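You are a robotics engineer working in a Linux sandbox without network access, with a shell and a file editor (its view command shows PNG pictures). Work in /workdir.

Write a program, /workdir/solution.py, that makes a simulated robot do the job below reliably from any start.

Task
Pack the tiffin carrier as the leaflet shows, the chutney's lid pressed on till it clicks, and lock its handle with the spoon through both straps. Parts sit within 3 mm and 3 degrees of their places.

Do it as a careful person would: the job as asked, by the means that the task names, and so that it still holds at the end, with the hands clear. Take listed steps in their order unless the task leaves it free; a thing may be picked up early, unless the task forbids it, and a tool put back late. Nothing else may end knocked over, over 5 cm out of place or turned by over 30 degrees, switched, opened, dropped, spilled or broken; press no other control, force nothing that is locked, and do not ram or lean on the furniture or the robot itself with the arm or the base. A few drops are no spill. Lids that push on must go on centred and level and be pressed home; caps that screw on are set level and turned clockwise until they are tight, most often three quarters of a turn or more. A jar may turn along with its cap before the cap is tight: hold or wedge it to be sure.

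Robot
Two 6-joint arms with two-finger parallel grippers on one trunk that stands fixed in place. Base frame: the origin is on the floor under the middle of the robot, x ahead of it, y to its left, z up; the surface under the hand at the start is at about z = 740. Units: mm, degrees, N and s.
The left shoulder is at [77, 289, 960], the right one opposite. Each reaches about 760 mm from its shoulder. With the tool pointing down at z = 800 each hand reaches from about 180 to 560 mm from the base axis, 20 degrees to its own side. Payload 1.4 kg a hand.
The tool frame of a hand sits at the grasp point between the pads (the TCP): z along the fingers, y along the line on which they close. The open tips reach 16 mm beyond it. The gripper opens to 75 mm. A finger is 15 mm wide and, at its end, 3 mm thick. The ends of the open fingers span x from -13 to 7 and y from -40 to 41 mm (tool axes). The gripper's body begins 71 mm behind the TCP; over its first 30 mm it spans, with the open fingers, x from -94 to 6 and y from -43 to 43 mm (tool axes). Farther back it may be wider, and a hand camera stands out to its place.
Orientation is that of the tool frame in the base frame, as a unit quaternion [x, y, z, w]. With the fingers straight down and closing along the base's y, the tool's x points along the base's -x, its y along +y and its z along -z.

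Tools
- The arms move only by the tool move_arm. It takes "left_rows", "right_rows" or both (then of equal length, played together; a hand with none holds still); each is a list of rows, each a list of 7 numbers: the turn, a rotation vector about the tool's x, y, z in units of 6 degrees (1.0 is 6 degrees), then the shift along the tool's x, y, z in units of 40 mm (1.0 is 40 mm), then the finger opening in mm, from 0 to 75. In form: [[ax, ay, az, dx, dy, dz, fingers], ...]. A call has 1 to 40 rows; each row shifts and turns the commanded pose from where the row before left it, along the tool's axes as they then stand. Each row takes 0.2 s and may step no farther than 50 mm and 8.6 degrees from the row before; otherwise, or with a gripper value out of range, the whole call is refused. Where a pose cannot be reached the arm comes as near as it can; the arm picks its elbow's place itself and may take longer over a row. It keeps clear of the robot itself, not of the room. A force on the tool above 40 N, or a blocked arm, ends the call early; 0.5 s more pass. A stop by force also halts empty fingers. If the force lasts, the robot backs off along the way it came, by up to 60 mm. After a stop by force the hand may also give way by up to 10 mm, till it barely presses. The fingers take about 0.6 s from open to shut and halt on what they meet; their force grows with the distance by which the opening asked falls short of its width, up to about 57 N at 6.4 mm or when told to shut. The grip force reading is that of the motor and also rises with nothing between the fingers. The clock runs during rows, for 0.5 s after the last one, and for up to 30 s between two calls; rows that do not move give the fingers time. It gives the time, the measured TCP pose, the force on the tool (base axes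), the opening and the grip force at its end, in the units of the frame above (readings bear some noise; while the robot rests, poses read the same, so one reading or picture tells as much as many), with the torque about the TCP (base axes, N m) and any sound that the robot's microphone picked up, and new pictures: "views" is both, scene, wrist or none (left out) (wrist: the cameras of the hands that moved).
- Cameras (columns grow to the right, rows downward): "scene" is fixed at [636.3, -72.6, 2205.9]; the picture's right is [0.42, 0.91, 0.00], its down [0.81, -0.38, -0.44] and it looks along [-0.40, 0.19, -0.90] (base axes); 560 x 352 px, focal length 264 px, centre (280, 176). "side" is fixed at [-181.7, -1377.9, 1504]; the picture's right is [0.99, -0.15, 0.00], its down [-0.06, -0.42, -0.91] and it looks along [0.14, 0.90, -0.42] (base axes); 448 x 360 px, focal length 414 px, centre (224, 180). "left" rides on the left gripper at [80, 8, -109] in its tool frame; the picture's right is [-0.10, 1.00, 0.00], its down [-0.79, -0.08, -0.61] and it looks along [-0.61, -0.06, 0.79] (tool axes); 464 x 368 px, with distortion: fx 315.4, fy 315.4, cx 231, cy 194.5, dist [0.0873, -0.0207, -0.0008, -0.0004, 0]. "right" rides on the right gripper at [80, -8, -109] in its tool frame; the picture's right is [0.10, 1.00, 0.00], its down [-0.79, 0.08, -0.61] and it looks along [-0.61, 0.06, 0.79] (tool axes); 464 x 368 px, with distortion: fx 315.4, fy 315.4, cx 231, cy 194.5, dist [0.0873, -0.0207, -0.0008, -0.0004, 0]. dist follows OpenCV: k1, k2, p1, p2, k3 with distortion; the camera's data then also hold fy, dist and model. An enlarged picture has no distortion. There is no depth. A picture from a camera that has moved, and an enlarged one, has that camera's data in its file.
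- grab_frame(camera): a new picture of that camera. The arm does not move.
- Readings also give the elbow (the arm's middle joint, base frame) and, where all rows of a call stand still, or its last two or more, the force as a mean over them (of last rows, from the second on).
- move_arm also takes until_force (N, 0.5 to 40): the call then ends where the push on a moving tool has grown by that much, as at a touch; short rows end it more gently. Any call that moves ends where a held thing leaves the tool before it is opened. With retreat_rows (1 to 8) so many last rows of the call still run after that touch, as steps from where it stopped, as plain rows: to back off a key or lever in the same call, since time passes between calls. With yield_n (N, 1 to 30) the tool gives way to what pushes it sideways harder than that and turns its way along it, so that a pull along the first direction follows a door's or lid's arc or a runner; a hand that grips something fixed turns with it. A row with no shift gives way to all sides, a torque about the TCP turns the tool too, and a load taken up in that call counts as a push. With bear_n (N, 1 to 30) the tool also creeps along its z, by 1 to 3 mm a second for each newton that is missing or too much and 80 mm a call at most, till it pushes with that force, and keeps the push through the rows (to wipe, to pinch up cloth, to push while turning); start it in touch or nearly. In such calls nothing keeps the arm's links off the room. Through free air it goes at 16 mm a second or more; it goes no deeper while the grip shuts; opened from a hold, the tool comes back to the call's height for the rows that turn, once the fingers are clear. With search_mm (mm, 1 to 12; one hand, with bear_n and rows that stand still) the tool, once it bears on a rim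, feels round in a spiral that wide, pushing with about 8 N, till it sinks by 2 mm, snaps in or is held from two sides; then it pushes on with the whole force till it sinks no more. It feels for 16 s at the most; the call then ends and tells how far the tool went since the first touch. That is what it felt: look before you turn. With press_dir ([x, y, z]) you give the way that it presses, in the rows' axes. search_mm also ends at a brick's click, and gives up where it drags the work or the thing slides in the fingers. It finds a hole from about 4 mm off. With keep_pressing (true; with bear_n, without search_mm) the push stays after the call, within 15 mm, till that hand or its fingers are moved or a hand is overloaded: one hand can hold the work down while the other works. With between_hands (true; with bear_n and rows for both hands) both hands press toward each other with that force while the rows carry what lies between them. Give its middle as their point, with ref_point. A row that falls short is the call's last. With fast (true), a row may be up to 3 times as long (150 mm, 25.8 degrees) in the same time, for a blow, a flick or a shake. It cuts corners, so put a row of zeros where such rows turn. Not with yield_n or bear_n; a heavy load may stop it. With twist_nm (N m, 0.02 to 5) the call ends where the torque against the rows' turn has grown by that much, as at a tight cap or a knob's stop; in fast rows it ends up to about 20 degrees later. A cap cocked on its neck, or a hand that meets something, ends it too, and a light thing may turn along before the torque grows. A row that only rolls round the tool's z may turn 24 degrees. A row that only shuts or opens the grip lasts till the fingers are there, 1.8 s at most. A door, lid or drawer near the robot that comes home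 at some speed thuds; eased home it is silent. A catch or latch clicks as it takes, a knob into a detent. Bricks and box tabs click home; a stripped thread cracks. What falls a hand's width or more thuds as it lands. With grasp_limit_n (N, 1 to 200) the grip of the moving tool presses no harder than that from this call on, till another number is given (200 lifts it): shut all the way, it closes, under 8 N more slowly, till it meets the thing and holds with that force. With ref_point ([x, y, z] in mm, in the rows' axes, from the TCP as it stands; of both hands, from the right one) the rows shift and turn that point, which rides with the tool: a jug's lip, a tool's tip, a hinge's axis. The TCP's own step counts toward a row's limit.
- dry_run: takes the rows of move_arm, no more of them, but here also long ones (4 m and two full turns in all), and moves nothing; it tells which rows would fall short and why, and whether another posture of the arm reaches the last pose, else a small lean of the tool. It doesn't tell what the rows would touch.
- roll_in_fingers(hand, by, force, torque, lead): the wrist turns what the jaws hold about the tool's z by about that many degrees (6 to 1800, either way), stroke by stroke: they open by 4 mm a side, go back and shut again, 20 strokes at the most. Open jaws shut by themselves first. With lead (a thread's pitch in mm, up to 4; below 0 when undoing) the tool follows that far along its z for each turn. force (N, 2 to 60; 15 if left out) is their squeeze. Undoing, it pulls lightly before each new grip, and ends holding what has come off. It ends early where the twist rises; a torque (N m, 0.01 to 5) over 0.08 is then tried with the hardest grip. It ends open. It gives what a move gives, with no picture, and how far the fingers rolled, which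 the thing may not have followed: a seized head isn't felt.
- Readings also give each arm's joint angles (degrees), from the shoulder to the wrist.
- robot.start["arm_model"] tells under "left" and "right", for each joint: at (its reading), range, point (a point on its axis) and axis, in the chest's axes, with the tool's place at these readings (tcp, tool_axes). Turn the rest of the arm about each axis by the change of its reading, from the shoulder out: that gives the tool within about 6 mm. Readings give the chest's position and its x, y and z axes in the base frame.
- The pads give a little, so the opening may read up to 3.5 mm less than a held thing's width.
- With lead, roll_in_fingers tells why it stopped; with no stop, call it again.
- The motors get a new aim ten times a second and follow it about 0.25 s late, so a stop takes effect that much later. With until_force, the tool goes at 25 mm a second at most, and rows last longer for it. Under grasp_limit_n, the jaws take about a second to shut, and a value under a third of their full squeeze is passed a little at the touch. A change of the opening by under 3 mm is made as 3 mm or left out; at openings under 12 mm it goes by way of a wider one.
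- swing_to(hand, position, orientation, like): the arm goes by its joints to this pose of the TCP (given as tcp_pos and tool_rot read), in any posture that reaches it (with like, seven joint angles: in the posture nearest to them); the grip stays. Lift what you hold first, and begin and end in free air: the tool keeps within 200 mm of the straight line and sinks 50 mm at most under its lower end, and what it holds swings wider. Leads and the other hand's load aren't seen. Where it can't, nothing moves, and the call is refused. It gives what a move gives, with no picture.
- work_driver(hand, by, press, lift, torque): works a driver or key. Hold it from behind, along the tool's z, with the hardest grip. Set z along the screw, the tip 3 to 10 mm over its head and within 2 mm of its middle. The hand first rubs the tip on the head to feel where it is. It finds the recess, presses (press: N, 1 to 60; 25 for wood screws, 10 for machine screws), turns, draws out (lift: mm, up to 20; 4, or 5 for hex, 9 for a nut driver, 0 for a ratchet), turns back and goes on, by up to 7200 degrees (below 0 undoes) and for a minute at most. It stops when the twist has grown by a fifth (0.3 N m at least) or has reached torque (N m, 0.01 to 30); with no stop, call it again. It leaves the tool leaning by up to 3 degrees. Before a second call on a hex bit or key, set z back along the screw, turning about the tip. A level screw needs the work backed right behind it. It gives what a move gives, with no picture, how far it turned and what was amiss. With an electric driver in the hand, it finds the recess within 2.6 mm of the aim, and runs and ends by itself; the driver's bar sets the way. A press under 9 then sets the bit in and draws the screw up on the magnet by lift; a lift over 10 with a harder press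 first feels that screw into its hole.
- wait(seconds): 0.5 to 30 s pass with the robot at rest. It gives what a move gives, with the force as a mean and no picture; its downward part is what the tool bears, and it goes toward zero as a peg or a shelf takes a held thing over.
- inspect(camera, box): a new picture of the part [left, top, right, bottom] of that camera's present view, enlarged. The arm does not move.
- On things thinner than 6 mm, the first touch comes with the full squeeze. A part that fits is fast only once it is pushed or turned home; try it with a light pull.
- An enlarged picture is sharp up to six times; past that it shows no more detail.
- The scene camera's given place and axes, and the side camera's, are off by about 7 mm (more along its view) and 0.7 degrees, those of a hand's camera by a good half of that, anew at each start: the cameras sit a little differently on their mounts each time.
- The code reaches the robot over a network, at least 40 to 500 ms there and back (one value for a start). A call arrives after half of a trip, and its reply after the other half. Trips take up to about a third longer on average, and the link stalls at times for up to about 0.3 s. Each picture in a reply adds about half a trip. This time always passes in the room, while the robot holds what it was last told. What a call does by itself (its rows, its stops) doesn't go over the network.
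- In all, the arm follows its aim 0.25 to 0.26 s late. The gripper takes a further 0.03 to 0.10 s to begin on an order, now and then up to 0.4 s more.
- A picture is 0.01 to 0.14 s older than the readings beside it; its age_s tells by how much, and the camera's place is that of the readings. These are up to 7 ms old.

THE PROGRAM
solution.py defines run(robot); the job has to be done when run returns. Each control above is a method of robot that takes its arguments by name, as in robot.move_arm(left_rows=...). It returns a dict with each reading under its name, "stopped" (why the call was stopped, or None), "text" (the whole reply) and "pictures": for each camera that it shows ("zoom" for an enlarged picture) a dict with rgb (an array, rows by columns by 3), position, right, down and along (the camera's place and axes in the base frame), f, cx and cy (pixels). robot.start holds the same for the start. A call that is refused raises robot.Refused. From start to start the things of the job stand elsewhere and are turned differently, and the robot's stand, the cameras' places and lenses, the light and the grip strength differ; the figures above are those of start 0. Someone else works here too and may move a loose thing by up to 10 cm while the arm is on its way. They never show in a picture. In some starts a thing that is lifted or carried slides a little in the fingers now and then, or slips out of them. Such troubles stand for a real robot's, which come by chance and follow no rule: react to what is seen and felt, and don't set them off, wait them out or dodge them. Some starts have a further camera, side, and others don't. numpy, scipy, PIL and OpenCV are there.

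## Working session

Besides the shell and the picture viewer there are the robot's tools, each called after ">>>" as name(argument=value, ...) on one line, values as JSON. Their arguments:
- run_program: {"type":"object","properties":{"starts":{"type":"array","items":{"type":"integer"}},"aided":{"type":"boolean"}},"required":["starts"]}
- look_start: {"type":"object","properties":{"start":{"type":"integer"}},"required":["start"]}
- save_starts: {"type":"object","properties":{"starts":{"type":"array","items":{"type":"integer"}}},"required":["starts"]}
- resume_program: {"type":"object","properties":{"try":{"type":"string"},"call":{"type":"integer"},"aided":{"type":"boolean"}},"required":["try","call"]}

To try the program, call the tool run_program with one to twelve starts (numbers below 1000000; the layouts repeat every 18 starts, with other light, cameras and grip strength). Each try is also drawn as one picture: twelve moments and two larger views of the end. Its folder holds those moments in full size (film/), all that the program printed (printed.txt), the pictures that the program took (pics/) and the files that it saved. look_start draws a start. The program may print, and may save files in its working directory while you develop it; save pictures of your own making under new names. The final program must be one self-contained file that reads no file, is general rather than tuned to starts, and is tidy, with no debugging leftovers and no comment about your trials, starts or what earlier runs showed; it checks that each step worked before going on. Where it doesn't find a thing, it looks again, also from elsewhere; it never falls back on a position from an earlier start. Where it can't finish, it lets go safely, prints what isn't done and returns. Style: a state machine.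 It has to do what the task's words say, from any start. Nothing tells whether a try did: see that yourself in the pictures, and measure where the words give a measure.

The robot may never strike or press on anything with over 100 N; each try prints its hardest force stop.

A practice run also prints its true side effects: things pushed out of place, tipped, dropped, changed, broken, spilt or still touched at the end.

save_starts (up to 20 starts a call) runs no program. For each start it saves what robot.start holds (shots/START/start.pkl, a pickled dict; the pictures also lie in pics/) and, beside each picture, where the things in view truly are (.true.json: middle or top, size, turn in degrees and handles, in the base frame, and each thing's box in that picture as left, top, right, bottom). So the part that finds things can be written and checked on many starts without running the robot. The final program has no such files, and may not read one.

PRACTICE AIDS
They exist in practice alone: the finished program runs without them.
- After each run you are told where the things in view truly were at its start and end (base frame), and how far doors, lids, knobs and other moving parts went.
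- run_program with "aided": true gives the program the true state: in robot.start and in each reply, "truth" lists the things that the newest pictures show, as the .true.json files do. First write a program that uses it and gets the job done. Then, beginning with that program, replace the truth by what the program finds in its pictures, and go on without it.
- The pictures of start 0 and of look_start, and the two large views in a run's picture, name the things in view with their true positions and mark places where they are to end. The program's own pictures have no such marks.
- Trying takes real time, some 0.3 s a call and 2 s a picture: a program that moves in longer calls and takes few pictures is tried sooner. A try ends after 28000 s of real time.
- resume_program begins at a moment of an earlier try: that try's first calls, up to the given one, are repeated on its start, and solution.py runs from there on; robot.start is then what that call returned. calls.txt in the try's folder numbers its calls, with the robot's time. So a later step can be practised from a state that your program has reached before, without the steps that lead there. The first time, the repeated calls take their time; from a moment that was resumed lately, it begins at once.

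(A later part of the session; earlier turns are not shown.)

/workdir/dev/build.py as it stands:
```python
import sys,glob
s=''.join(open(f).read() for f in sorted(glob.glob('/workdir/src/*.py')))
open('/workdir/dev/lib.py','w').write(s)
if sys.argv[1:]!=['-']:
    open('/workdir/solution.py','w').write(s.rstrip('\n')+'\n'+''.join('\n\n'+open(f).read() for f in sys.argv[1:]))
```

```bash
cd /workdir && ls && ls dev && wc -l src/* && cat dev/e9.py && cat dev/b.sh dev/tr.sh
```

```text
__pycache__
dev
pics
runs
shots
solution.py
src
start0
a1.py
a2.py
a3.py
a4.py
acc.py
b.sh
base0.py
build.py
cal0.pkl
cal12.pkl
cal4.pkl
cfg.json
dv.py
e1.py
e10.py
e11.py
e12.py
e2.py
e3.py
e4.py
e5.py
e6.py
e7.py
e8.py
e9.py
ed.py
fr.pkl
fr.py
fr2.pkl
fr2.py
fr3.py
fr4.py
jq.py
lay.py
leafA.png
leafAs.png
leafB.png
leafBs.png
leafR.png
lib.py
lib039.py
m1.png
m1.py
m2.png
mont.py
o1.txt
o2.txt
rect.py
rep.py
scene0.pkl
scene0.png
scene11.pkl
scene13.pkl
scene17.pkl
scene3.pkl
scene4.pkl
scene7.pkl
scene8.pkl
sec.py
sf.py
sfm.py
side0.png
slack0.pkl
slack12.pkl
slack4.pkl
src039
stitch.py
t1.py
t10.py
t11.py
t12.py
t13.py
t14.py
t15.py
t16.py
t17.py
t18.py
t19.py
t2.py
t20.py
t21.py
t22.py
t23.py
t24.py
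t25.py
t26.py
t27.py
t28.py
t29.py
t3.py
t30.py
t31.py
t32.py
t33.py
t4.py
t5.py
t6.py
t7.py
t8.py
t9.py
things0.pkl
things11.pkl
things13.pkl
things17.pkl
things3.pkl
things4.pkl
things7.pkl
things8.pkl
tr.sh
tracks0.pkl
tracks12.pkl
tracks4.pkl
true0.pkl
true12.pkl
true4.pkl
util.py
wrap.py
   123 src/a_geometry.py
   131 src/b_shapes.py
    83 src/bb_parts.py
   306 src/c_arm.py
    87 src/d_view.py
   109 src/e_fit.py
   137 src/f_calibrate.py
   165 src/g_find.py
   265 src/h_room.py
   212 src/i_plan.py
    99 src/j_hands.py
   504 src/k_packer.py
  2221 total
def run(robot):
    import json,glob,time
    cfg=json.load(open('/workdir/dev/cfg.json'))
    if 'resume' in cfg:
        p,name=load_state(sorted(glob.glob('/workdir/runs/%s*/state%04d*'%tuple(cfg['resume'])),key=os.path.getmtime)[0],robot);state=getattr(p,cfg.get('state',name));CALL0[0]=cfg['resume'][1]
        p.__dict__.setdefault('misses',{n:0 for n in p.packed});p.planner.__dict__.setdefault('failed',[]);p.room.__dict__.setdefault('left_edge',0)
        for a in p.arms:
            if a.doubt.ndim==3: a.lag,a.load,a.doubt=FRICTION_LAG.copy(),0.,np.diag(np.r_[AIM_DOUBT,np.full(6,.06),0]**2)
        exec(cfg.get('exec',''))
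    else:
        p=Packer(robot);state=p.survey
        if cfg.get('scene'):
            s=next(s for s in(0,3,4,7,8,11,13,17) if pickle.load(open(f'/workdir/shots/{s}/start.pkl','rb'))['left_tcp_pos']==robot.start['left_tcp_pos'])
            load_scene(p.arms,p.room,s);p.room.park();state=p.orient
    while state:
        n=state.__name__;QUIET[0]=n=='survey'
        p.survey_views=p.survey_views if not p.room.frame else []
        dump_state((p,n),'state%04d_%s.pkl'%(CALL0[0]+len(CALLS),n),robot)
        if n=='choose' and len(p.packed)>=cfg.get('upto',99) or sum(p.setbacks.values())>cfg.get('setbacks',99): break
        if n in('fetch','nudge'): m=p.move;note('== '+('MOVE' if n=='fetch' else 'NUDGE'),p.number,m.thing.shape.name,m.arm.side[0],hpr(m.to_thing[-1]),hpr(m.to_place[-1]),'m%.1f'%m.merit,'' if p.direct else 'RELAY')
        else: note('--',n,round(time.process_time()))
        state=p.step(state)
        if n=='check' and p.direct and state==p.choose: t=p.move.thing;note('== PLACED' if p.number in p.packed else '!! OFF',transform(inverse(p.place(p.number)),t.pose[:3,3]),'t%.1f'%tilt_of(t.pose),[k for k in range(p.number) if k not in p.packed] or '')
def hpr(T):
    h,r,p=Rotation.from_matrix(T[:3,:3]@FINGERS_DOWN).as_euler('ZXY',degrees=True);return '%d,%d,%d'%(round(h),round(-p),round(r))
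#!/bin/bash
cd /workdir; [ -n "$1" ] && echo "$1" > dev/cfg.json; python3 dev/build.py dev/util.py dev/e9.py dev/wrap.py && python3 -m py_compile solution.py
#!/bin/bash
# tr.sh RUN [ntail]
for d in /workdir/runs/$1*; do echo $d | sed 's/.*runs.//'; grep -E "${G:-==|!!}" $d/trace.txt | cut -c1-${W:-130} | sed 's/== //' | awk '/PLACED/{sub(/.*PLACED/,"");printf " ->%s",$0;next}{printf "\n%s",$0}'; echo; tail -n ${2:-3} $d/trace.txt | cut -c1-130; done
```

```bash
cd /workdir && cat src/k_packer.py
```

```text
# ----------------------------------------------------------------------------------------------
# The job
# ----------------------------------------------------------------------------------------------

class Step(NamedTuple):
    """A part's place on the last part of some shape, with x along the spoon toward its bowl."""
    shape: Shape
    base: Shape
    offset: tuple


LEAFLET = [
    Step(TIN, FRAME, (0, 0, 3)),
    *(Step(PADDU, TIN, (x, y, 5)) for y in (-22.6, 22.6) for x in (-22.9, 22.9)),
    Step(TIN, TIN, (0, 0, 42)),
    *(Step(IDLI, TIN, (x, y, 5)) for x, y in ((-25.7, -14.8), (25.7, -14.8), (0, 29.7))),
    Step(TIN, TIN, (0, 0, 42)),
    Step(CUP, TIN, (0, 18, 5)),
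    *(Step(LADDU, TIN, (x, -24, 5)) for x in (-24, 24)),
    Step(CAP, CUP, (0, 0, 19.5)),
    Step(LID, TIN, (0, 0, 42)),
    Step(HANDLE, FRAME, (0, 0, 146)),
    Step(SPOON, FRAME, (0, 0, 150)),
]
CUP_STEP, CAP_STEP = ([step.shape for step in LEAFLET].index(shape) for shape in (CUP, CAP))
KIT = {FRAME: 1, TIN: 3, LID: 1, HANDLE: 1, REST: 1, SPOON: 1, CUP: 1, CAP: 1, PADDU: 4, LADDU: 2, IDLI: 3}
MOST_SETBACKS = 8     # at one step
MOST_PLACINGS = 5     # of a part that lies only a little off its place
HOVER = 8.0           # height over its place at which a part is lined up
SPOON_TIP = np.array([-90, 0, 1.5])


class Packer:
    """The state machine. Each state is a method that returns the next one."""

    def __init__(self, robot):
        self.robot, self.arms = robot, [Arm(robot, side) for side in ("left", "right")]
        self.room = Room(self.arms)
        self.planner = Planner(self.room)
        self.packed, self.misses, self.missing, self.survey_views = {}, {}, [], []
        self.number, self.move, self.direct, self.goal, self.way = 0, None, True, None, None
        self.setbacks, self.placings, self.relays = Counter(), Counter(), Counter()
        self.clicked, self.unchecked = False, None

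    # The carrier

    def base(self, number):
        earlier = [self.room.frame] + [self.packed[n] for n in sorted(self.packed) if n < number]
        return [thing for thing in earlier if thing.shape is LEAFLET[number].base][-1]

    def place(self, number):
        """A part's place; halfway between where its base and the frame would have it."""
        frame, base = self.room.frame.pose, self.base(number)
        middle = base.pose[:3, 3] + (frame - base.pose)[:3, 3] * [0.5, 0.5, 0]
        if base.shape is CUP:
            middle = (self.place(CUP_STEP) if self.clicked else base.pose)[:3, 3]
        return pose(frame[:3, :3], middle) @ shift(*LEAFLET[number].offset)

    def target(self):
        """Where the present part is let go. Fingers have no room beside food that is all the way down."""
        return shift(z=HOVER * LEAFLET[self.number].shape.soft) @ self.place(self.number)

    def miss(self, number, part):
        """How far a part is off its place. What matters most for one that nests is that it is all the way down."""
        x, y, z = (part.pose - self.place(number))[:3, 3]
        off = (0.75 * x, 0.75 * y, 1.3 * z) if part.shape in (TIN, LID) else (x, y, max(abs(z) - 1.5, 0))
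        return max(length(np.array(off)), 1.2 * tilt_of(part.pose))

    def parts(self):
        return [self.room.frame, *self.packed.values()]

    def top(self):
        """The uppermost of frame, tins and lid."""
        return max((part for part in self.parts() if part.shape in (FRAME, TIN, LID)), key=lambda part: part.pose[2, 3])

    def shift_carrier(self, change):
        for thing in [thing for thing in self.room.things if self.room.on_carrier(thing.pose)]:
            thing.pose = change @ thing.pose

    def carrier_shift(self, view, part):
        """How far from where it is thought to be a view shows a part of the carrier."""
        seen = Thing(part.shape, part.pose)
        try:
            refit(self.room, seen, [view], [2.5, 2.5, 1, 0, 0, 1.5 * (part.shape is FRAME)], original=part)
        except Lost:
            raise Lost(self.room.frame) from None
        return shift(*(seen.pose - part.pose)[:3, 3])

    def measure_carrier(self, views, trusted=True):
        """Brings the carrier and the views into agreement: the carrier follows the first view if that
        is trusted, and the views then follow the carrier."""
        small, before = LEAFLET[self.number].shape in CONTENTS, self.room.frame.middle
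        for view in views:
            change = self.carrier_shift(view, self.top() if small or view.arm.held else self.room.frame)
            if trusted and view is views[0]:
                self.shift_carrier(change)
            else:
                view.pose, view.hand = inverse(change) @ view.pose, inverse(change) @ view.hand
        if not small or length(self.room.frame.middle - before) > 4:
            refit(self.room, self.room.frame, views, [0.7, 0.7, 0, 0, 0, 1.5])

    def landmarks(self):
        """The points of the carrier that matter for the present step."""
        shape, top = LEAFLET[self.number].shape, self.top()
        rim = transform(top.pose, 60 * around(24) + top.shape.rings[-1][3] * EZ)
        straps = transform(self.room.frame.pose, grid([-63.5, 63.5], [-11, 11], np.linspace(150, FRAME.top, 6)))
        return np.vstack([rim, straps]) if shape not in CONTENTS else rim

    # States

    def run(self):
        state = self.survey
        while state:
            state = self.step(state)

    def step(self, state):
        try:
            return state()
        except (Setback, self.robot.Refused) as setback:
            print("Setback:", setback)
            self.setbacks[self.number] += 1
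            if isinstance(setback, Lost):
                self.forget(setback.thing)
            if state in (self.fetch, self.nudge, self.lower):
                self.planner.failed.append((self.way if state == self.lower else self.move.to_thing)[-1])
            return self.recover if self.setbacks[self.number] < 2 * MOST_SETBACKS else self.give_up

    def survey(self):
        """Calibrates the arms and finds everything on the table."""
        room, views = self.room, self.survey_views
        views += room.tour(with_leaflet=True)
        calibration = Calibration(self.arms, views)
        calibration.solve()
        for arm in self.arms:
            arm.table_colour = table_colour([view for view in views if view.arm is arm])
        things = []
        for shape, count in KIT.items():
            things += find(shape, views, things, count, near=things[0].pose[:3, 3] if things and shape is not TIN else None)
            if not things:
                raise Setback("the frame is not to be seen")
        level = levelling(things)
        for arm in self.arms:
            arm.levelling = level
        room.fixtures[1] = find_leaflet(calibration.points, room.rng)
        room.add([Thing(t.shape, upright(transform(level, t.pose[:3, 3]), heading_of(t.pose[:3, 0]))) for t in things])
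        room.frame, room.floor, room.bare = room.things[0], TABLE_Z, bare_spots(views, room.things)
        self.missing = [(shape, None) for shape, count in KIT.items() if shape is not REST
                        for _ in range(count - sum(thing.shape is shape for thing in things))]
        return self.orient

    def orient(self):
        """Settles from which of its two like sides the carrier is to take the spoon."""
        def ease_of(at):
            place, spoon = at @ shift(*LEAFLET[-1].offset), Thing(SPOON, at)
            back = self.room.way_off(SPOON, place)
            return max(self.planner.placings(arm, [spoon], place, back)[0].max() for arm in self.arms) - 1.5 * at[1, 0]

        self.room.frame.pose = max(turned(FRAME, self.room.frame.pose, 180), key=ease_of)
        return self.choose

    def choose(self):
        """Plans the move for the first step that is not done; of like food, the nearest place comes first."""
        room, waiting = self.room, [n for n in range(len(LEAFLET)) if n not in self.packed]
        if self.missing or self.unchecked:
            return self.search if self.missing else self.check
        room.park()
        if CAP_STEP in self.packed and not self.clicked:
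            return self.press
        if not waiting:
            return self.report
        shape = LEAFLET[waiting[0]].shape
        alike = itertools.takewhile(lambda n: LEAFLET[n].shape is shape, waiting)
        self.number = min(alike, key=lambda n: self.place(n)[0, 3])
        place, loose = self.target(), [thing for thing in room.things if thing.shape is shape and thing not in self.parts()]
        nearest = min(loose, key=lambda thing: length((thing.pose - place)[:3, 3]))
        self.misses[self.number] = self.miss(self.number, nearest)
        again, close = room.on_carrier(nearest.pose), self.misses[self.number] < 9
        if close and shape in CONTENTS and (shape is not CAP or self.clicked):
            self.move, self.direct = self.planner.nudging(nearest), True
            if self.move:
                return self.nudge
        self.move, self.direct = self.planner.plan([nearest] if again else loose, place, not again and self.relays[self.number] < 2)
        if not self.move and close:
            self.packed[self.number] = nearest
            return self.choose
        if not self.move:
            raise Lost(nearest)
        self.way = self.move.to_place
        self.goal = place if self.direct else self.way[-1] @ inverse(self.move.grasp)
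        return self.fetch

    def fetch(self):
        """Picks the thing up and looks how it lies in the hand."""
        room, arm = self.room, self.move.arm
        seize(room, self.move)
        if not room.on_carrier(arm.held.pose):
            arm.glide(shift(z=15) @ arm.pose, step=5)
        leave(arm)
        look_in_hand(room, arm, scales=(0.5, 1, 3))
        return self.sight if self.direct else self.bring

    def nudge(self):
        """Shifts a part that lies a little off its place, without taking it out of its tin."""
        arm, thing = self.move.arm, self.move.thing
        x, y, _ = (self.place(self.number) - thing.pose)[:3, 3]
        self.placings[self.number] += 1
        seize(self.room, self.move)
        point = arm.grasp[:3, 3]
        goal = shift(*thing.pose[:3, 3] + [x, y, 2] - transform(arm.pose, point)) @ arm.pose
        arm.settle(goal, 0.5, point, loose=EZ)
        return self.release

    def sight(self):
        """Measures the carrier with the hand that is about to put something on it."""
        room, arm, points = self.room, self.move.arm, self.landmarks()
        room.park()
        if arm.held.shape is SPOON:
            view, = room.views_of(points, FROM_ABOVE)
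            room.park()
        else:
            room.travel(arm, room.sighting(arm, self.target() @ inverse(self.goal) @ self.way[0], points))
            view = arm.look_at(points)
        self.measure_carrier([view])
        if arm.held.shape is CAP:
            refit(room, self.base(self.number), [view], [1.5, 1.5, 0.3, 0, 0, 0])
        change, self.goal = self.target() @ inverse(self.goal), self.target()
        moved = length(twist_between(self.way[-1], change @ self.way[-1])) > 6
        self.way = self.planner.onward(arm, self.goal) if moved else [change @ tool for tool in self.way]
        return self.bring if self.way else self.put_aside

    def put_aside(self):
        """Finds a bare spot for the held thing."""
        arm, self.direct = self.move.arm, False
        for self.goal in self.planner.relay_spots(self.room.loads(), arm):
            self.way = self.planner.onward(arm, self.goal)
            if self.way:
                return self.bring
        raise Setback("there is no spot for the %s" % arm.held.shape.name)

    def bring(self):
        """Brings the held thing to where its straight way into its place begins."""
        room, arm = self.room, self.move.arm
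        enter(room, arm, self.way[:-1])
        threading = self.direct and arm.held.shape is SPOON
        if threading:
            self.watch()
        else:
            look_in_hand(room, arm, scales=(0.3, 1, 3))
        if length(twist_between(self.way[-1], hand_for(arm, self.goal, self.way[-1]))) > 6:
            raise Setback("the %s has slid in the fingers" % arm.held.shape.name)
        return self.thread if threading else self.lower

    def watch(self):
        """Measures with the other hand's camera how the held thing lies to the carrier."""
        room, arm, (thing,) = self.room, self.move.arm, self.room.loads()
        if thing.shape in CONTENTS:
            views = room.views_of(np.vstack([thinned(self.landmarks(), 9), thinned(thing.skin, 30)]), FROM_ABOVE)
            self.measure_load(views, GRIPS[thing.shape].slack, [arm.look_at(thing.skin)])
        else:
            along_spoon = transform(thing.pose, grid(np.r_[-120:-60:10, -60:101:40], [-8, 8], [4, 14]))
            points = along_spoon if thing.shape is SPOON else np.vstack([self.landmarks(), thinned(thing.skin, 24)])
            self.measure_load(room.views_of(points, FROM_ABOVE, FROM_BESIDE), [1.5] * 6)
        room.park()

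    def measure_load(self, views, spread, own_views=(), **options):
        self.measure_carrier(views, trusted=False)
        refit_load(self.room, self.move.arm, [*views, *own_views], spread, **options)

    def lower(self):
        """Lowers the held thing to its place, lining it up just above. Food goes as far down as there
        is room for the fingers."""
        room, arm = self.room, self.move.arm
        shape, point, rise = arm.held.shape, arm.grasp[:3, 3], (self.way[-2] - self.way[-1])[2, 3]

        def hand_at(height):
            return shift(z=height) @ hand_for(arm, self.target() if self.direct else self.goal, self.way[-1])

        hover, into_tin = HOVER + 6 * (shape is CAP), self.direct and shape in CONTENTS
        if into_tin and shape.soft:
            heights = np.arange(2 - HOVER, 1)
            gaps = room.clearance(np.array([hand_at(height) for height in heights]), GRIPS[shape].release)
            hover = heights[np.minimum(gaps, 2.5).argmax()]
        arm.way_back[-1] = hand_at(rise)
        slanting = grazing((self.way[-1] @ arm.mount)[:3, 3], self.way[-1][:3, 3])
        if self.direct and (slanting or self.placings[self.number]):
            self.watch()
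        self.placings[self.number] += self.direct
        arm.glide(hand_at(rise - 6))
        arm.settle(hand_at(rise - 6), 0.8, point, loose=EZ)
        if not arm.creep(hand_at(hover), 20, 1.1, point):
            raise Setback("the %s is held up" % shape.name)
        if into_tin and not slanting:
            self.measure_carrier([arm.look_at(self.landmarks())])
        arm.settle(hand_at(hover), 0.5, point, tries=10, loose=EZ)
        if not (into_tin and shape.soft):
            arm.creep(hand_at(0 if shape.soft else -1.5), 20, 1, point, tries=1)
        return self.release

    def release(self):
        """Opens the fingers and draws them straight up, away from what they held."""
        arm, (thing,) = self.move.arm, self.room.loads()
        level = (self.place(self.number) if self.direct else self.goal)[2, 3]
        thing.pose = upright([*transform(thing.pose, thing.shape.middle * EZ)[:2], level], heading_of(thing.pose[:3, 0]))
        self.room.things.append(thing)
        arm.held, self.unchecked = None, thing if self.direct else None
        self.relays[self.number] += not self.direct
        rise = 40 if thing.shape is SPOON else (arm.way_back[-1] - arm.pose)[2, 3]
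        arm.way_back[0 if thing.shape is SPOON else -1:] = [shift(z=rise) @ arm.pose]
        arm.fingers(GRIPS[thing.shape].release)
        leave(arm)
        arm.fingers(75)
        return self.choose

    def thread(self):
        """Pushes the spoon through the straps' holes. It keeps sagging in the fingers, so the other
        hand watches its tip all the way into each hole."""
        room, arm = self.room, self.move.arm

        def advance(tip_x, height=3.0):
            goal = self.target() @ shift(tip_x - SPOON_TIP[0], 0, height) @ inverse(arm.grasp)
            return arm.creep(goal, 20, 1.0, transform(arm.grasp, SPOON_TIP))

        def line_up(tip_x, points):
            for _ in range(7):
                advance(tip_x)
                self.measure_load([room.look(room.other(arm), points)], [0.3, 0.3, 0.3, 0.1, 0.6, 0.1], scales=[1], least=0.5)
                tip = transform(inverse(self.target()) @ arm.pose @ arm.grasp, SPOON_TIP)
                if np.all(np.abs(tip - [tip_x, 0, SPOON_TIP[2] + 3]) < [2.5, 2, 1.2]):
                    return
            raise Setback("the spoon's tip does not stay in line")

        self.placings[self.number] += 1
        for face, stops in ((64.8, (16, 4)), (-62.2, (10, 4))):
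            points = transform(self.target(), grid(face + np.arange(-10, 31, 8), [-13, 0, 13], [7]))
            advance(face + stops[0])
            self.measure_load(room.views_of(points, FROM_ABOVE, FROM_BESIDE), [1, 0.5, 0.5, 0.5, 1.2, 0.5], least=0.6)
            for stop in stops:
                line_up(face + stop, points)
            for _ in range(3):
                if advance(face - 6):
                    break
                line_up(face + stops[-1], points)
            else:
                raise Setback("the spoon is held up")
            room.park()
        advance(SPOON_TIP[0], 1.5)
        arm.settle(shift(z=1) @ self.target() @ inverse(arm.grasp), 0.7, tries=6)
        return self.release

    def press(self):
        """Presses on the middle of the chutney's lid, harder and harder, until it clicks."""
        room, cap = self.room, self.packed[CAP_STEP]
        arm, way = self.planner.pressing(cap)
        if not way:
            raise Setback("no hand can press on the chutney's lid")
        planned = cap.pose
        arm.fingers(0, 10)
        enter(room, arm, way[:-1])
        refit(room, cap, [arm.look_at(cap.skin)], [1.5, 1.5, 1, 0, 0, 0])
        touch = cap.pose @ inverse(planned) @ way[-1]
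        point = transform(inverse(touch) @ cap.pose, CAP.top * EZ)
        arm.creep(shift(z=6) @ touch, 30, 0.8, point, tries=8)
        arm.glide(touch, step=3)
        rest, self.unchecked = arm.q, self.packed.pop(CAP_STEP)
        for force in range(4, 38, 3):
            arm.bear(rest, point, -force * EZ)
            self.clicked = any(sound in arm.reply["text"] for sound in ("click", "snap"))
            if self.clicked:
                break
        arm.bear(rest, point, 0 * EZ)
        leave(arm)
        arm.fingers(75)
        if not self.clicked:
            raise Setback("the chutney's lid has not clicked")
        return self.check

    def check(self):
        """Looks where the thing has come to lie, and whether those beside it still are in their places."""
        room, thing = self.room, self.unchecked
        parts = {n: t for n, t in self.packed.items() if thing.shape in CONTENTS and t.pose[2, 3] > self.top().pose[2, 3]}
        parts[self.number] = thing
        tops = [thinned(t.skin[t.shape.skin[:, 2] > 0.7 * t.shape.top], 12) for t in parts.values()]
        views = room.views_of(np.vstack([self.landmarks(), *tops]), FROM_ABOVE, FROM_ABOVE)
        self.measure_carrier(views)
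        for part in reversed(parts.values()):
            tilt = 0 if part.shape.soft else 1.5
            seen = refit(room, part, views, [2, 2, 1.5, tilt, tilt, 0 if part.shape in ROUND else 1.5])
            if part is thing and not seen:
                raise Setback("the %s is hidden" % thing.shape.name)
        self.packed[self.number], self.unchecked = thing, None
        for number, part in parts.items():
            placings, fresh = self.placings[number], part is thing and LEAFLET[number].shape in (CUP, PADDU, IDLI, LADDU)
            allowed = 6 if placings >= MOST_PLACINGS else 1.45 + 0.15 * placings if fresh else 2.3
            self.misses[number] = 0 if part.shape is CUP and thing.shape is CAP else self.miss(number, part)
            if self.misses[number] > allowed:
                del self.packed[number]
        return self.choose

    def forget(self, thing):
        """Notes that a thing has to be looked for."""
        if thing in self.room.things:
            self.missing += [(thing.shape, thing.pose[:3, 3])] * (thing.shape is not REST)
            if thing is not self.room.frame:
                self.room.things.remove(thing)
                self.packed = {number: part for number, part in self.packed.items() if part is not thing}
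                self.unchecked = None if thing is self.unchecked else self.unchecked

    def recover(self):
        """Backs the hands out, sees what they still hold, and takes the job up again."""
        for arm in self.arms:
            if arm.held:
                arm.fingers(arm.opening, GRIPS[arm.held.shape].force)
                if not GRIPS[arm.held.shape].holds(arm.width):
                    self.missing.append((arm.held.shape, transform(arm.pose, arm.grasp[:3, 3])))
                    arm.fingers(GRIPS[arm.held.shape].release)
                    arm.held = None
            leave(arm)
            if not arm.held and arm.opening < 75:
                arm.fingers(75)
        count = self.setbacks[self.number]
        if self.room.loads():
            if self.missing:
                return self.search
            self.goal = self.target()
            self.way = self.direct and count % 3 and count < MOST_SETBACKS and self.planner.onward(self.move.arm, self.goal)
            return self.sight if self.way else self.put_aside
        if count >= MOST_SETBACKS:
            return self.give_up
        return self.survey if not self.room.frame else self.choose if count % 3 else self.review

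    def review(self):
        """Looks over the whole table for loose things that are no longer where they were."""
        room = self.room
        with room.keeping_above(TIN.top):
            views = room.tour(with_leaflet=False)
        for thing in [thing for thing in room.things if not room.on_carrier(thing.pose)]:
            try:
                refit(room, thing, best_views(views, thing, 6), [2, 2, 1, 0, 0, 0 if thing.shape in ROUND else 1.5])
            except Lost:
                self.forget(thing)
        return self.choose

    def look_around(self, spot, radius, shape):
        """Views of the surroundings of a spot, from well above whatever may stand there, and their area."""
        with self.room.keeping_above(max(shape.top, TIN.top)):
            views = self.room.views_of(np.r_[spot[:2], TABLE_Z + shape.top / 2] + radius * around(16), *[FROM_ABOVE] * 3)
        return views, spot[:2] + np.array([[-1], [1]]) * (radius + shape.radius + 40)

    def search(self):
        """Looks for a thing around where it last was, then all over the table, then at what resembles it."""
        room, (shape, last), levels = self.room, self.missing[-1], [self.place(self.number)[2, 3]]
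        if shape is FRAME:
            return self.search_carrier

        def near(spot):
            views, area = self.look_around(spot, 110, shape)
            return find(shape, views, room.things, 1, area, None if shape is TIN else room.frame.middle, levels)

        found = last is not None and near(last)
        if not found:
            with room.keeping_above(TIN.top):
                views = room.tour(with_leaflet=False)
            for _, guess in likely_poses(shape, views, room.things, WHOLE_TABLE, levels)[:5]:
                found = found or near(transform(guess, shape.middle))
        if not found:
            raise Setback("the %s is not to be seen" % shape.name)
        room.add(found)
        self.missing.pop()
        unmoved = last is not None and length(found[0].pose[:3, 3] - last) < 8 and not room.on_carrier(found[0].pose)
        return self.recover if room.loads() else self.review if unmoved else self.choose

    def search_carrier(self):
        room, top, old = self.room, self.top(), self.room.frame.pose
        views, area = self.look_around(room.frame.middle, 130, FRAME)
        others = [thing for thing in room.things if not room.on_carrier(thing.pose)]
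        new = find_carrier((top.pose - old)[2, 3] + top.shape.rings[-1][3], views, others, area)
        if new is None:
            raise Setback("the carrier is not to be seen")
        self.shift_carrier(max(turned(FRAME, new, 180), key=lambda at: at[:3, 0] @ old[:3, 0]) @ inverse(old))
        self.missing.pop()
        return self.recover if room.loads() else self.choose

    def give_up(self):
        """Sets down what a hand still holds, right below where it is."""
        for arm in self.arms:
            if arm.held:
                raised, height = arm.pose, self.room.loads()[0].skin[:, 2].min() - TABLE_Z
                with suppress(Setback, self.robot.Refused):
                    arm.creep(shift(z=-height) @ raised, 10, 3, tries=0)
                with suppress(Setback, self.robot.Refused):
                    arm.fingers(GRIPS[arm.held.shape].approach)
                    arm.glide(raised)
                arm.held = None
        return self.report

    def report(self):
        undone = [step.shape.name + (" off its place" if number in self.packed else " not packed")
                  for number, step in enumerate(LEAFLET) if number not in self.packed or self.misses[number] > 3]
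        undone += ["chutney lid not pressed on"] * (not self.clicked)
        print("Not done: " + ", ".join(undone) if undone else "The carrier is packed and locked.")


def run(robot):
    Packer(robot).run()
```

```bash
cd /workdir && cat src/c_arm.py src/j_hands.py
```

```text
# ----------------------------------------------------------------------------------------------
# Arms
# ----------------------------------------------------------------------------------------------

JOINTS = [0, 1, 3, 4, 5, 6]                                  # the third reading is no real joint
FRICTION_LAG = np.array([0.24, 0.27, 0.2, 0.27, 0.33, 0.3])  # degrees that a joint trails its aim
LOADED_LAG = np.array([0, 0.05, 0.05, 0.2, 0.4, 0])          # further degrees for each N m on it
GEAR_PLAY = np.array([0.16, 0.03, 0.015, 0.02, 0.05, 0.04])  # degrees that a link trails its motor
DROOP = np.array([0, 0, 0, 0.09, 0.06, 0.01])                # degrees of play that weight takes up
FLEX = np.array([0, 0.04, 0.055, 0.25, 0.66, 0.48])          # degrees per N m behind the motor
MOST_BASE_ERROR = 8.0                                        # degrees that it amounts to in a joint
STIFFNESS = np.array([1.4, 1.4, 1.4, 0.175, 0.175, 0.175])   # N m per degree of the motors' springs
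AIM_JITTER = np.repeat([0.7, 0.12], 3)                       # scatter of the tool's aim in each row
AIM_DOUBT = np.repeat([2.0, 0.35], 3)                        # how well it is known after a stop
LINK_MASSES = (1.47, 0.98, 0.47, 0.4, 0.65)


class Chain:
    """Kinematics of one arm: base swivel, three parallel hinges, wrist swivel and roll."""

    def __init__(self, model, chest):
        self.zero = np.array(model["at"])[JOINTS]
        self.limits = np.array(model["range"])[JOINTS]
        self.points = np.array(model["point"])[JOINTS] + chest
        self.axes = unit(np.array(model["axis"])[JOINTS])
        rot = Rotation.from_matrix(np.transpose(model["tool_axes"])).as_matrix()
        self.tool = pose(rot, np.array(model["tcp"]) + chest)
        square = np.array([0.0, 0, 90, 90, 90, 0])
        self.tool, self.points, self.axes = self.frames(square)
        self.zero = square

    def frames(self, q):
        """Tool pose, and a point and the axis of each joint."""
        m, points, axes = np.broadcast_to(np.eye(4), q.shape[:-1] + (4, 4)), [], []
        for i, (point, axis) in enumerate(zip(self.points, self.axes)):
            points.append(transform(m, point))
            axes.append(m[..., :3, :3] @ axis)
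            rot = turn(axis, q[..., i] - self.zero[i])
            m = m @ pose(rot, point - rot @ point)
        return m @ self.tool, np.stack(points, -2), np.stack(axes, -2)

    def forward(self, q):
        return self.frames(q)[0]

    def jacobian(self, q, point):
        """Shift of a point on the hand, and the hand's turn, per degree of each joint."""
        _, points, axes = self.frames(q)
        return np.swapaxes(np.concatenate([np.radians(np.cross(axes, point - points)), axes], -1), -1, -2)

    def backward(self, tool):
        """Joint angles with the elbow up; nan where the arm is too short."""
        base, shoulder, elbow, hinge, swivel, roll = self.points
        centre = np.array([roll[0], roll[1], swivel[2]])
        wrist = transform(tool, transform(inverse(self.tool), centre))
        azimuth = heading_of(wrist - base)
        rot = turn(EZ, -azimuth) @ tool[..., :3, :3] @ self.tool[:3, :3].T
        lean = np.arctan2(rot[..., 0, 2], rot[..., 2, 2])
        side = -np.degrees(np.arcsin(np.clip(rot[..., 1, 2], -1, 1)))
        spin = np.degrees(np.arctan2(rot[..., 1, 0], rot[..., 1, 1]))
        drop = hinge[2] - centre[2]
        out = length((wrist - base)[..., :2]) + drop * np.sin(lean) - (shoulder[0] - base[0])
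        up = wrist[..., 2] + drop * np.cos(lean) - shoulder[2]
        upper, fore, span = length(elbow - shoulder), length(hinge - elbow), np.hypot(out, up)
        with np.errstate(invalid="ignore"):
            lift = np.arctan2(out, up) - np.arccos((upper**2 + span**2 - fore**2) / (2 * upper * span))
            bend = np.arccos((span**2 - upper**2 - fore**2) / (2 * upper * fore))
        bend = bend - np.arctan2(*(hinge - elbow)[[0, 2]])
        angles = [azimuth * np.sign(self.axes[0, 2]), np.degrees(lift), np.degrees(bend),
                  np.degrees(lean - lift - bend), side * np.sign(self.axes[4, 0]),
                  spin * np.sign(self.axes[5, 2])]
        return self.zero + np.stack(angles, -1)

    def margin(self, q):
        """Degrees left to the nearest joint limit or to a nearly straight elbow."""
        room = np.minimum(q - self.limits[:, 0], self.limits[:, 1] - q).min(-1)
        return np.nan_to_num(np.minimum(room, (q[..., 2] - 32) / 2), nan=-99)

    def weight_torques(self, q):
        tool, points, axes = self.frames(q)
        middles = (points[..., 1:3, :] + points[..., 2:4, :]) / 2
        hand = transform(tool, [-35, 0, -100])
        centres = [middles[..., 0, :], middles[..., 1, :], points[..., 4, :], points[..., 5, :], hand]
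        torques = np.zeros(q.shape)
        for link, (mass, centre) in enumerate(zip(LINK_MASSES, centres), 2):
            lever = np.cross(axes, centre[..., None, :] - points)[..., 2] / 1000
            torques[..., :link] -= 9.81 * mass * lever[..., :link]
        return torques


class Arm:
    """One arm. Its poses are true ones: the calibration is applied to the motors' readings."""

    def __init__(self, robot, side):
        self.robot, self.side = robot, side
        self.sign = 1 if side == "left" else -1
        model = robot.start["arm_model"][side]
        self.chain = Chain(model, np.round(robot.start["chest position"]))
        self.q = np.array(model["at"])[JOINTS]
        self.read_mount = inverse(self.chain.forward(self.q)) @ camera_pose(robot.start["pictures"][side])
        self.mount = self.read_mount.copy()
        self.offsets, self.base_error, self.flex = np.zeros(6), np.zeros(6), FLEX.copy()
        self.play, self.levelling = np.zeros(6), np.eye(4)
        self.aim, self.lag, self.load = self.q.copy(), FRICTION_LAG.copy(), 0.0
        self.doubt = np.diag(np.r_[AIM_DOUBT, np.full(6, 0.06), 0] ** 2)
        self.opening, self.way_back = 75.0, []
        self.held, self.grasp = None, None
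        self.read(robot.start)
        self.first_view = View(self, robot.start["pictures"][side])

    # Readings

    def read(self, reply):
        """Takes in a reply; the rounded joint angles are sharpened with the tool's pose."""
        q = np.array(reply[self.side + "_joint angles"])[JOINTS]
        rot = Rotation.from_quat(reply[self.side + "_tool_rot"]).as_matrix()
        tool = pose(rot, reply[self.side + "_tcp_pos"])
        weights = np.array([0.3, 0.3, 0.3, 0.6, 0.6, 0.6])
        jac = self.chain.jacobian(q, tool[:3, 3]) * weights[:, None]
        miss = twist_between(self.chain.forward(q), tool) * weights
        q = q + np.linalg.solve(jac.T @ jac + np.eye(6), jac.T @ miss)
        self.play = np.clip(self.play - (q - self.q), -GEAR_PLAY, GEAR_PLAY)
        self.q = q
        self.width = reply[self.side + "_gripper_width"]
        self.force = np.array(reply[self.side + "_force"])
        self.reply = reply

    def link_angles(self, q, play=0.0):
        """The true angles behind the motors' readings."""
        torques = self.chain.weight_torques(q)
        base = np.linalg.solve(self.chain.jacobian(q, self.chain.points[0]), self.base_error)
        base /= np.maximum(1, np.abs(base).max(-1, keepdims=True) / MOST_BASE_ERROR)
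        return q + self.offsets + base + self.flex * torques + DROOP * np.tanh(torques / 0.02) + play

    def pose_at(self, q, play=0.0):
        return self.levelling @ self.chain.forward(self.link_angles(q, play))

    @property
    def pose(self):
        return self.pose_at(self.q, self.play)

    def joints_for(self, tool, rounds=5):
        links = self.chain.backward(inverse(self.levelling) @ tool)
        q = links - self.offsets
        for _ in range(rounds):
            q = q + links - self.link_angles(q)
        return q

    # Motion

    def send(self, aims, **options):
        """Plays joint aims as rows of move_arm."""
        tools = self.chain.forward(np.vstack([self.aim, aims]))
        steps = inverse(tools[:-1]) @ tools[1:]
        rows = np.c_[to_rotvec(steps[:, :3, :3]) / 6, steps[:, :3, 3] / 40,
                     np.full(len(steps), self.opening)]
        for first in range(0, len(rows), 40):
            chunk = {self.side + "_rows": rows[first:first + 40].tolist()}
            leaning = "leant on" in self.reply["text"]
            self.read(self.robot.move_arm(**chunk, **options))
            self.aim = aims[first:first + 40][-1].copy()
            if self.reply["stopped"] or "out of reach" in self.reply["text"]:
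                self.aim = self.q.copy()
                self.doubt[:6, :6] += np.diag(AIM_DOUBT**2)
                raise Setback("the %s arm was stopped: %s" % (self.side, self.reply["stopped"] or "out of reach"))
            if "leant on" in self.reply["text"] and not leaning:
                raise Setback("the %s arm touches something" % self.side)

    def sag(self, q):
        """Degrees by which each joint gives way for a newton of load."""
        return np.degrees(self.chain.jacobian(q, self.chain.forward(q)[:3, 3])[2]) / 1000 / STIFFNESS

    def jitter(self):
        """Covariance of where the joints come to rest after a move."""
        by_aim = np.linalg.inv(self.chain.jacobian(self.q, self.chain.forward(self.q)[:3, 3])) * AIM_JITTER
        return by_aim @ by_aim.T + 0.08**2 * np.eye(6)

    def follow(self, path):
        """Moves through joint angles, aiming ahead of each moving joint by its friction lag."""
        start = self.q
        moves = np.diff(np.vstack([start, path]), axis=0)
        ways = np.sign(moves) * (np.abs(moves).sum(0) > 0.03)
        lags = self.lag + LOADED_LAG * np.abs(self.chain.weight_torques(path))
        aims = np.clip(path + ways * lags + self.load * self.sag(path[-1]), *(self.chain.limits + [1, -1]).T)
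        aims = in_rows(self.chain, np.vstack([self.aim, aims]))
        self.send(np.vstack([aims, aims[-1] + 0.003, aims[-1]]))
        self.learn(ways[-1], lags[-1], self.q - start)
        self.play = np.where(np.abs(moves[-1]) > 2 * GEAR_PLAY, -GEAR_PLAY * ways[-1], self.play)

    def learn(self, ways, lags, moved):
        """Kalman update, from the joints that were to move, of the commanded pose (which the robot
        does not tell), of the friction lags and of the load."""
        used, sag, jitter = np.flatnonzero(ways), self.sag(self.q), self.jitter()
        by_aim = np.linalg.inv(self.chain.jacobian(self.q, np.array([400, 0, 800])))
        effect = np.c_[by_aim, np.diag(ways), sag]
        self.doubt += np.diag(np.r_[AIM_DOUBT / 35, np.full(6, 0.002), 0] ** 2)
        spread = effect @ self.doubt @ effect.T + jitter
        usual = np.sqrt(np.diag(spread))
        surprise = self.aim - self.q - self.load * sag - ways * (lags - 0.5 * usual * (np.abs(moved) < 0.04))
        gain = self.doubt @ effect[used].T @ np.linalg.inv(spread[np.ix_(used, used)])
        change = gain @ np.clip(surprise, -2 * usual, 2 * usual)[used]
        self.doubt -= gain @ effect[used] @ self.doubt
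        self.aim, self.lag, self.load = self.aim - by_aim @ change[:6], self.lag + change[6:12], self.load + change[12]

    def correction(self, miss, point, weights):
        """The joint step against a miss that moves only those joints which are worth their jitter."""
        links, jitter = self.link_angles(self.q), self.jitter()
        gearing = (self.link_angles(self.q + np.eye(6)) - links).T
        jac = weights @ self.chain.jacobian(links, transform(self.pose, point)) @ gearing
        best, step = np.inf, np.zeros(6)
        for used in grid(*[(0, 1)] * 6)[1:]:
            part = jac * used
            trial = np.linalg.solve(part.T @ part + 1e-3 * np.eye(6), part.T @ miss)
            cost = np.sum((miss - part @ trial) ** 2) + 0.5 * np.trace(part @ jitter @ part.T)
            if cost < best:
                best, step = cost, trial
        return step + np.where(step != 0, self.play + GEAR_PLAY * np.sign(step), 0)

    def settle(self, goal, within, point=(0, 0, 0), tries=14, loose=np.zeros(3)):
        """Brings a point of the hand to its goal by small corrections. A miss in the loose direction counts less."""
        ref, weights = pose(at=point), np.diag([1, 1, 1, 1.2, 1.2, 1.2])
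        weights[:3, :3] -= 0.6 * np.outer(loose, loose)
        for attempt in range(tries):
            miss = weights @ twist_between(self.pose @ ref, goal @ ref)
            if max(length(miss[:3]), 0.7 * length(miss[3:])) < within * (1 + 0.04 * attempt):
                break
            self.follow((self.q + self.correction(miss, point, weights))[None])

    def glide(self, goal, step=15.0):
        """Moves the hand along a straight line."""
        start = self.pose
        twist = twist_between(start, goal)
        count = int(max(length(twist[:3]) / step, length(twist[3:]) / 4)) + 1
        path = self.joints_for(nudged(start, np.linspace(0, 1, count + 1)[1:, None] * twist))
        if self.chain.margin(path).min() < -4:
            raise Setback("the %s arm cannot reach there" % self.side)
        travel = path[-1] - self.q - self.play
        still = np.abs(path - self.q - self.play).max(0) < 0.12
        self.follow(np.where(still, self.q, path + GEAR_PLAY * np.sign(travel)))

    def creep(self, goal, stride, within, point=(0, 0, 0), tries=3):
        """Moves a point of the hand along a straight line, bringing it back into line after each
        stride. False if something bars the way."""
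        travel = (goal - self.pose)[:3, 3]
        way = travel / max(length(travel), 8)
        for share in np.linspace(1, 0, int(length(travel) / stride) + 2)[1:]:
            stop = shift(*-share * travel) @ goal
            self.glide(stop, step=5)
            self.settle(stop, within, point, tries, way)
            if (transform(stop, point) - transform(self.pose, point)) @ way > 4:
                return False
        return True

    def swing(self, *postures, step=5.0):
        """Moves along straight lines in joint space."""
        self.follow(joint_path([self.q, *postures], step)[1:])

    def bear(self, rest, point, force):
        """From joint angles at which a point of the hand touches something, winds up the joints'
        springs so that the point pushes with a force."""
        jac = self.chain.jacobian(self.link_angles(rest), transform(self.pose_at(rest), point))
        aim = rest + np.degrees(jac[:3]).T @ force / 1000 / STIFFNESS
        self.send(in_rows(self.chain, np.linspace(self.aim, aim, 6)[[0, 1, 2, 3, 4, 5, 5, 5]]))

    def fingers(self, opening, force=200):
        """Moves the fingers, with the joints' springs let down so that friction holds the arm still."""
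        self.opening = float(np.clip(opening, 0, 75))
        for _ in range(3):
            rest = self.q + self.load / 2 * self.sag(self.q)
            with suppress(Setback):
                self.send(in_rows(self.chain, np.array([self.aim] + 5 * [rest])), grasp_limit_n=force)
                break
        self.load = self.doubt[12] = self.doubt[:, 12] = 0.0
        self.doubt[12, 12] = 1.0

    # Camera

    def look(self):
        return View(self, self.robot.grab_frame(camera=self.side)["pictures"][self.side])

    def look_at(self, points):
        """An enlarged picture of some points, with at most four pixels to the millimetre."""
        first, size = self.first_view, np.array(self.first_view.rgb.shape[1::-1])
        local = transform(inverse(self.pose @ self.mount), points)
        pixels = np.clip(first.project(transform(first.pose, local)), 0, size)
        share = max(((np.ptp(pixels, axis=0) + 44) / size).max(), first.focal / (4 * length(local).mean()))
        half = size * np.clip(share, 0.18, 1) / 2
        middle = np.clip((pixels.min(0) + pixels.max(0)) / 2, half, size - half)
        box = np.rint([*(middle - half), *(middle + half)]).astype(int).tolist()
        return View(self, self.robot.inspect(camera=self.side, box=box)["pictures"]["zoom"])


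def joint_path(postures, step):
    parts = [np.asarray(postures[0], float)[None]]
    for a, b in itertools.pairwise(np.asarray(postures, float)):
        parts.append(np.linspace(a, b, int(np.abs(b - a).max() / step) + 2)[1:])
    return np.vstack(parts)


def in_rows(chain, aims):
    """Subdivides joint aims so that no step is too long for a row. The first aim is left out."""
    tools = chain.forward(aims)
    steps = inverse(tools[:-1]) @ tools[1:]
    counts = np.maximum(length(steps[:, :3, 3]) / 42, length(to_rotvec(steps[:, :3, :3])) / 7.5)
    return np.vstack([np.linspace(a, b, int(n) + 2)[1:] for a, b, n in zip(aims, aims[1:], counts)])


# ----------------------------------------------------------------------------------------------
# Taking things up and putting them down, by the sight of the hand that does it
# ----------------------------------------------------------------------------------------------

class Lost(Setback):
    """A thing is not where it was."""

    def __init__(self, thing):
        super().__init__("the %s is not where it was" % thing.shape.name)
        self.thing = thing


def grazing(eye, point):
    """Whether an eye is too low over a point to tell how far away it is."""
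    return unit(eye - point)[2] < 0.56


def refit(room, thing, views, spread, axes=None, original=None, scales=(1, 3), least=0.72):
    """Measures a thing's pose anew, close to where it is thought to be. False if it is hidden."""
    others, fits = [other for other in room.things + room.loads() if other not in (thing, original)], []
    for scale in scales:
        fits.append(Fit(thing.shape, thing.pose, views, scale * np.array(spread), others, axes))
        if fits[0].seen < 0.11:
            return False
        if fits[-1].support > 0.85:
            break
    fit = fits[np.argmax([fit.support * (fit.seen >= 0.11) - 0.05 * i for i, fit in enumerate(fits)])]
    if fit.support < least:
        raise Lost(thing)
    eye = views[0].pose[:3, 3]
    unsure = unit(eye - thing.middle) * (len(views) == 1 and not spread[3] and grazing(eye, thing.middle))
    thing.pose = shift(*unsure * (unsure @ (thing.pose - fit.pose)[:3, 3])) @ fit.pose
    return True


def enter(room, arm, way):
    """Brings the hand through free air to the first of some poses and then along the others."""
    room.travel(arm, arm.joints_for(way[0]))
    arm.way_back = way[:1]
    for tool in way[1:]:
        arm.glide(tool)
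        arm.way_back.append(tool)


def leave(arm):
    """Takes the hand back into free air by the way it came."""
    if arm.way_back:
        arm.creep(arm.way_back.pop(), 30, 2.5, tries=1)
    while arm.way_back:
        arm.glide(arm.way_back.pop(), step=10)


def seize(room, move):
    """Closes a hand on a thing, looking at it twice on the way."""
    arm, thing, grip = move.arm, move.thing, GRIPS[move.thing.shape]
    *way, tool = move.to_thing
    arm.fingers(move.opening)
    enter(room, arm, way)
    planned, back = thing.pose, unit((way[-1] - tool)[:3, 3])
    for distance in (30, 0):
        refit(room, thing, [arm.look_at(thing.skin)], [2.5, 2.5, 0.7, 0, 0, 0 if thing.shape in ROUND else 1.5])
        change = thing.pose @ inverse(planned)
        if length((change @ tool - tool)[:3, 3]) > 7:
            raise Setback("the %s has moved" % thing.shape.name)
        arm.way_back[-1], goal = change @ way[-1], change @ tool
        if not arm.creep(shift(*distance * back) @ goal, 16 + distance, 1.0, tries=4):
            raise Lost(thing)
    arm.settle(goal, 1.1, tries=5)
    arm.fingers(grip.width - 9, grip.force)
    if not grip.holds(arm.width):
        arm.fingers(move.opening)
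        raise Lost(thing)
    arm.held, arm.grasp = thing, shift(*(inverse(arm.pose) @ goal)[:3, 3] * [1, 0, 1]) @ inverse(move.grasp)
    room.things.remove(thing)


def refit_load(room, arm, views, spread, **options):
    """Measures how the held thing lies between the pads, along which it may slide and turn."""
    shape = arm.held.shape
    squeezed = [[middle, (radii[0], arm.width / 2 + 0.4, radii[2])] for middle, radii in shape.balls]
    thing = Thing(Shape(shape.name, balls=squeezed, soft=True) if shape.soft else shape, arm.pose @ arm.grasp)
    refit(room, thing, views, spread, arm.pose, arm.held, **options)
    arm.grasp = inverse(arm.pose) @ thing.pose


def look_in_hand(room, arm, scales):
    view = arm.look_at(transform(arm.pose @ arm.grasp, arm.held.shape.skin))
    refit_load(room, arm, [view], GRIPS[arm.held.shape].slack, scales=scales)


def hand_for(arm, place, planned):
    """The hand's pose that puts the held thing at a place, turned as planned as far as it may be."""
    shape, as_planned = arm.held.shape, planned @ arm.grasp
    if shape.soft:
        return shift(*transform(place, shape.middle) - transform(as_planned, shape.middle)) @ planned
    alike = turned_like(place, as_planned)
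    if shape not in ROUND:
        alike = place @ upright(np.zeros(3), 180.0 * (place[:3, 0] @ as_planned[:3, 0] < 0))
    return alike @ inverse(arm.grasp)
```

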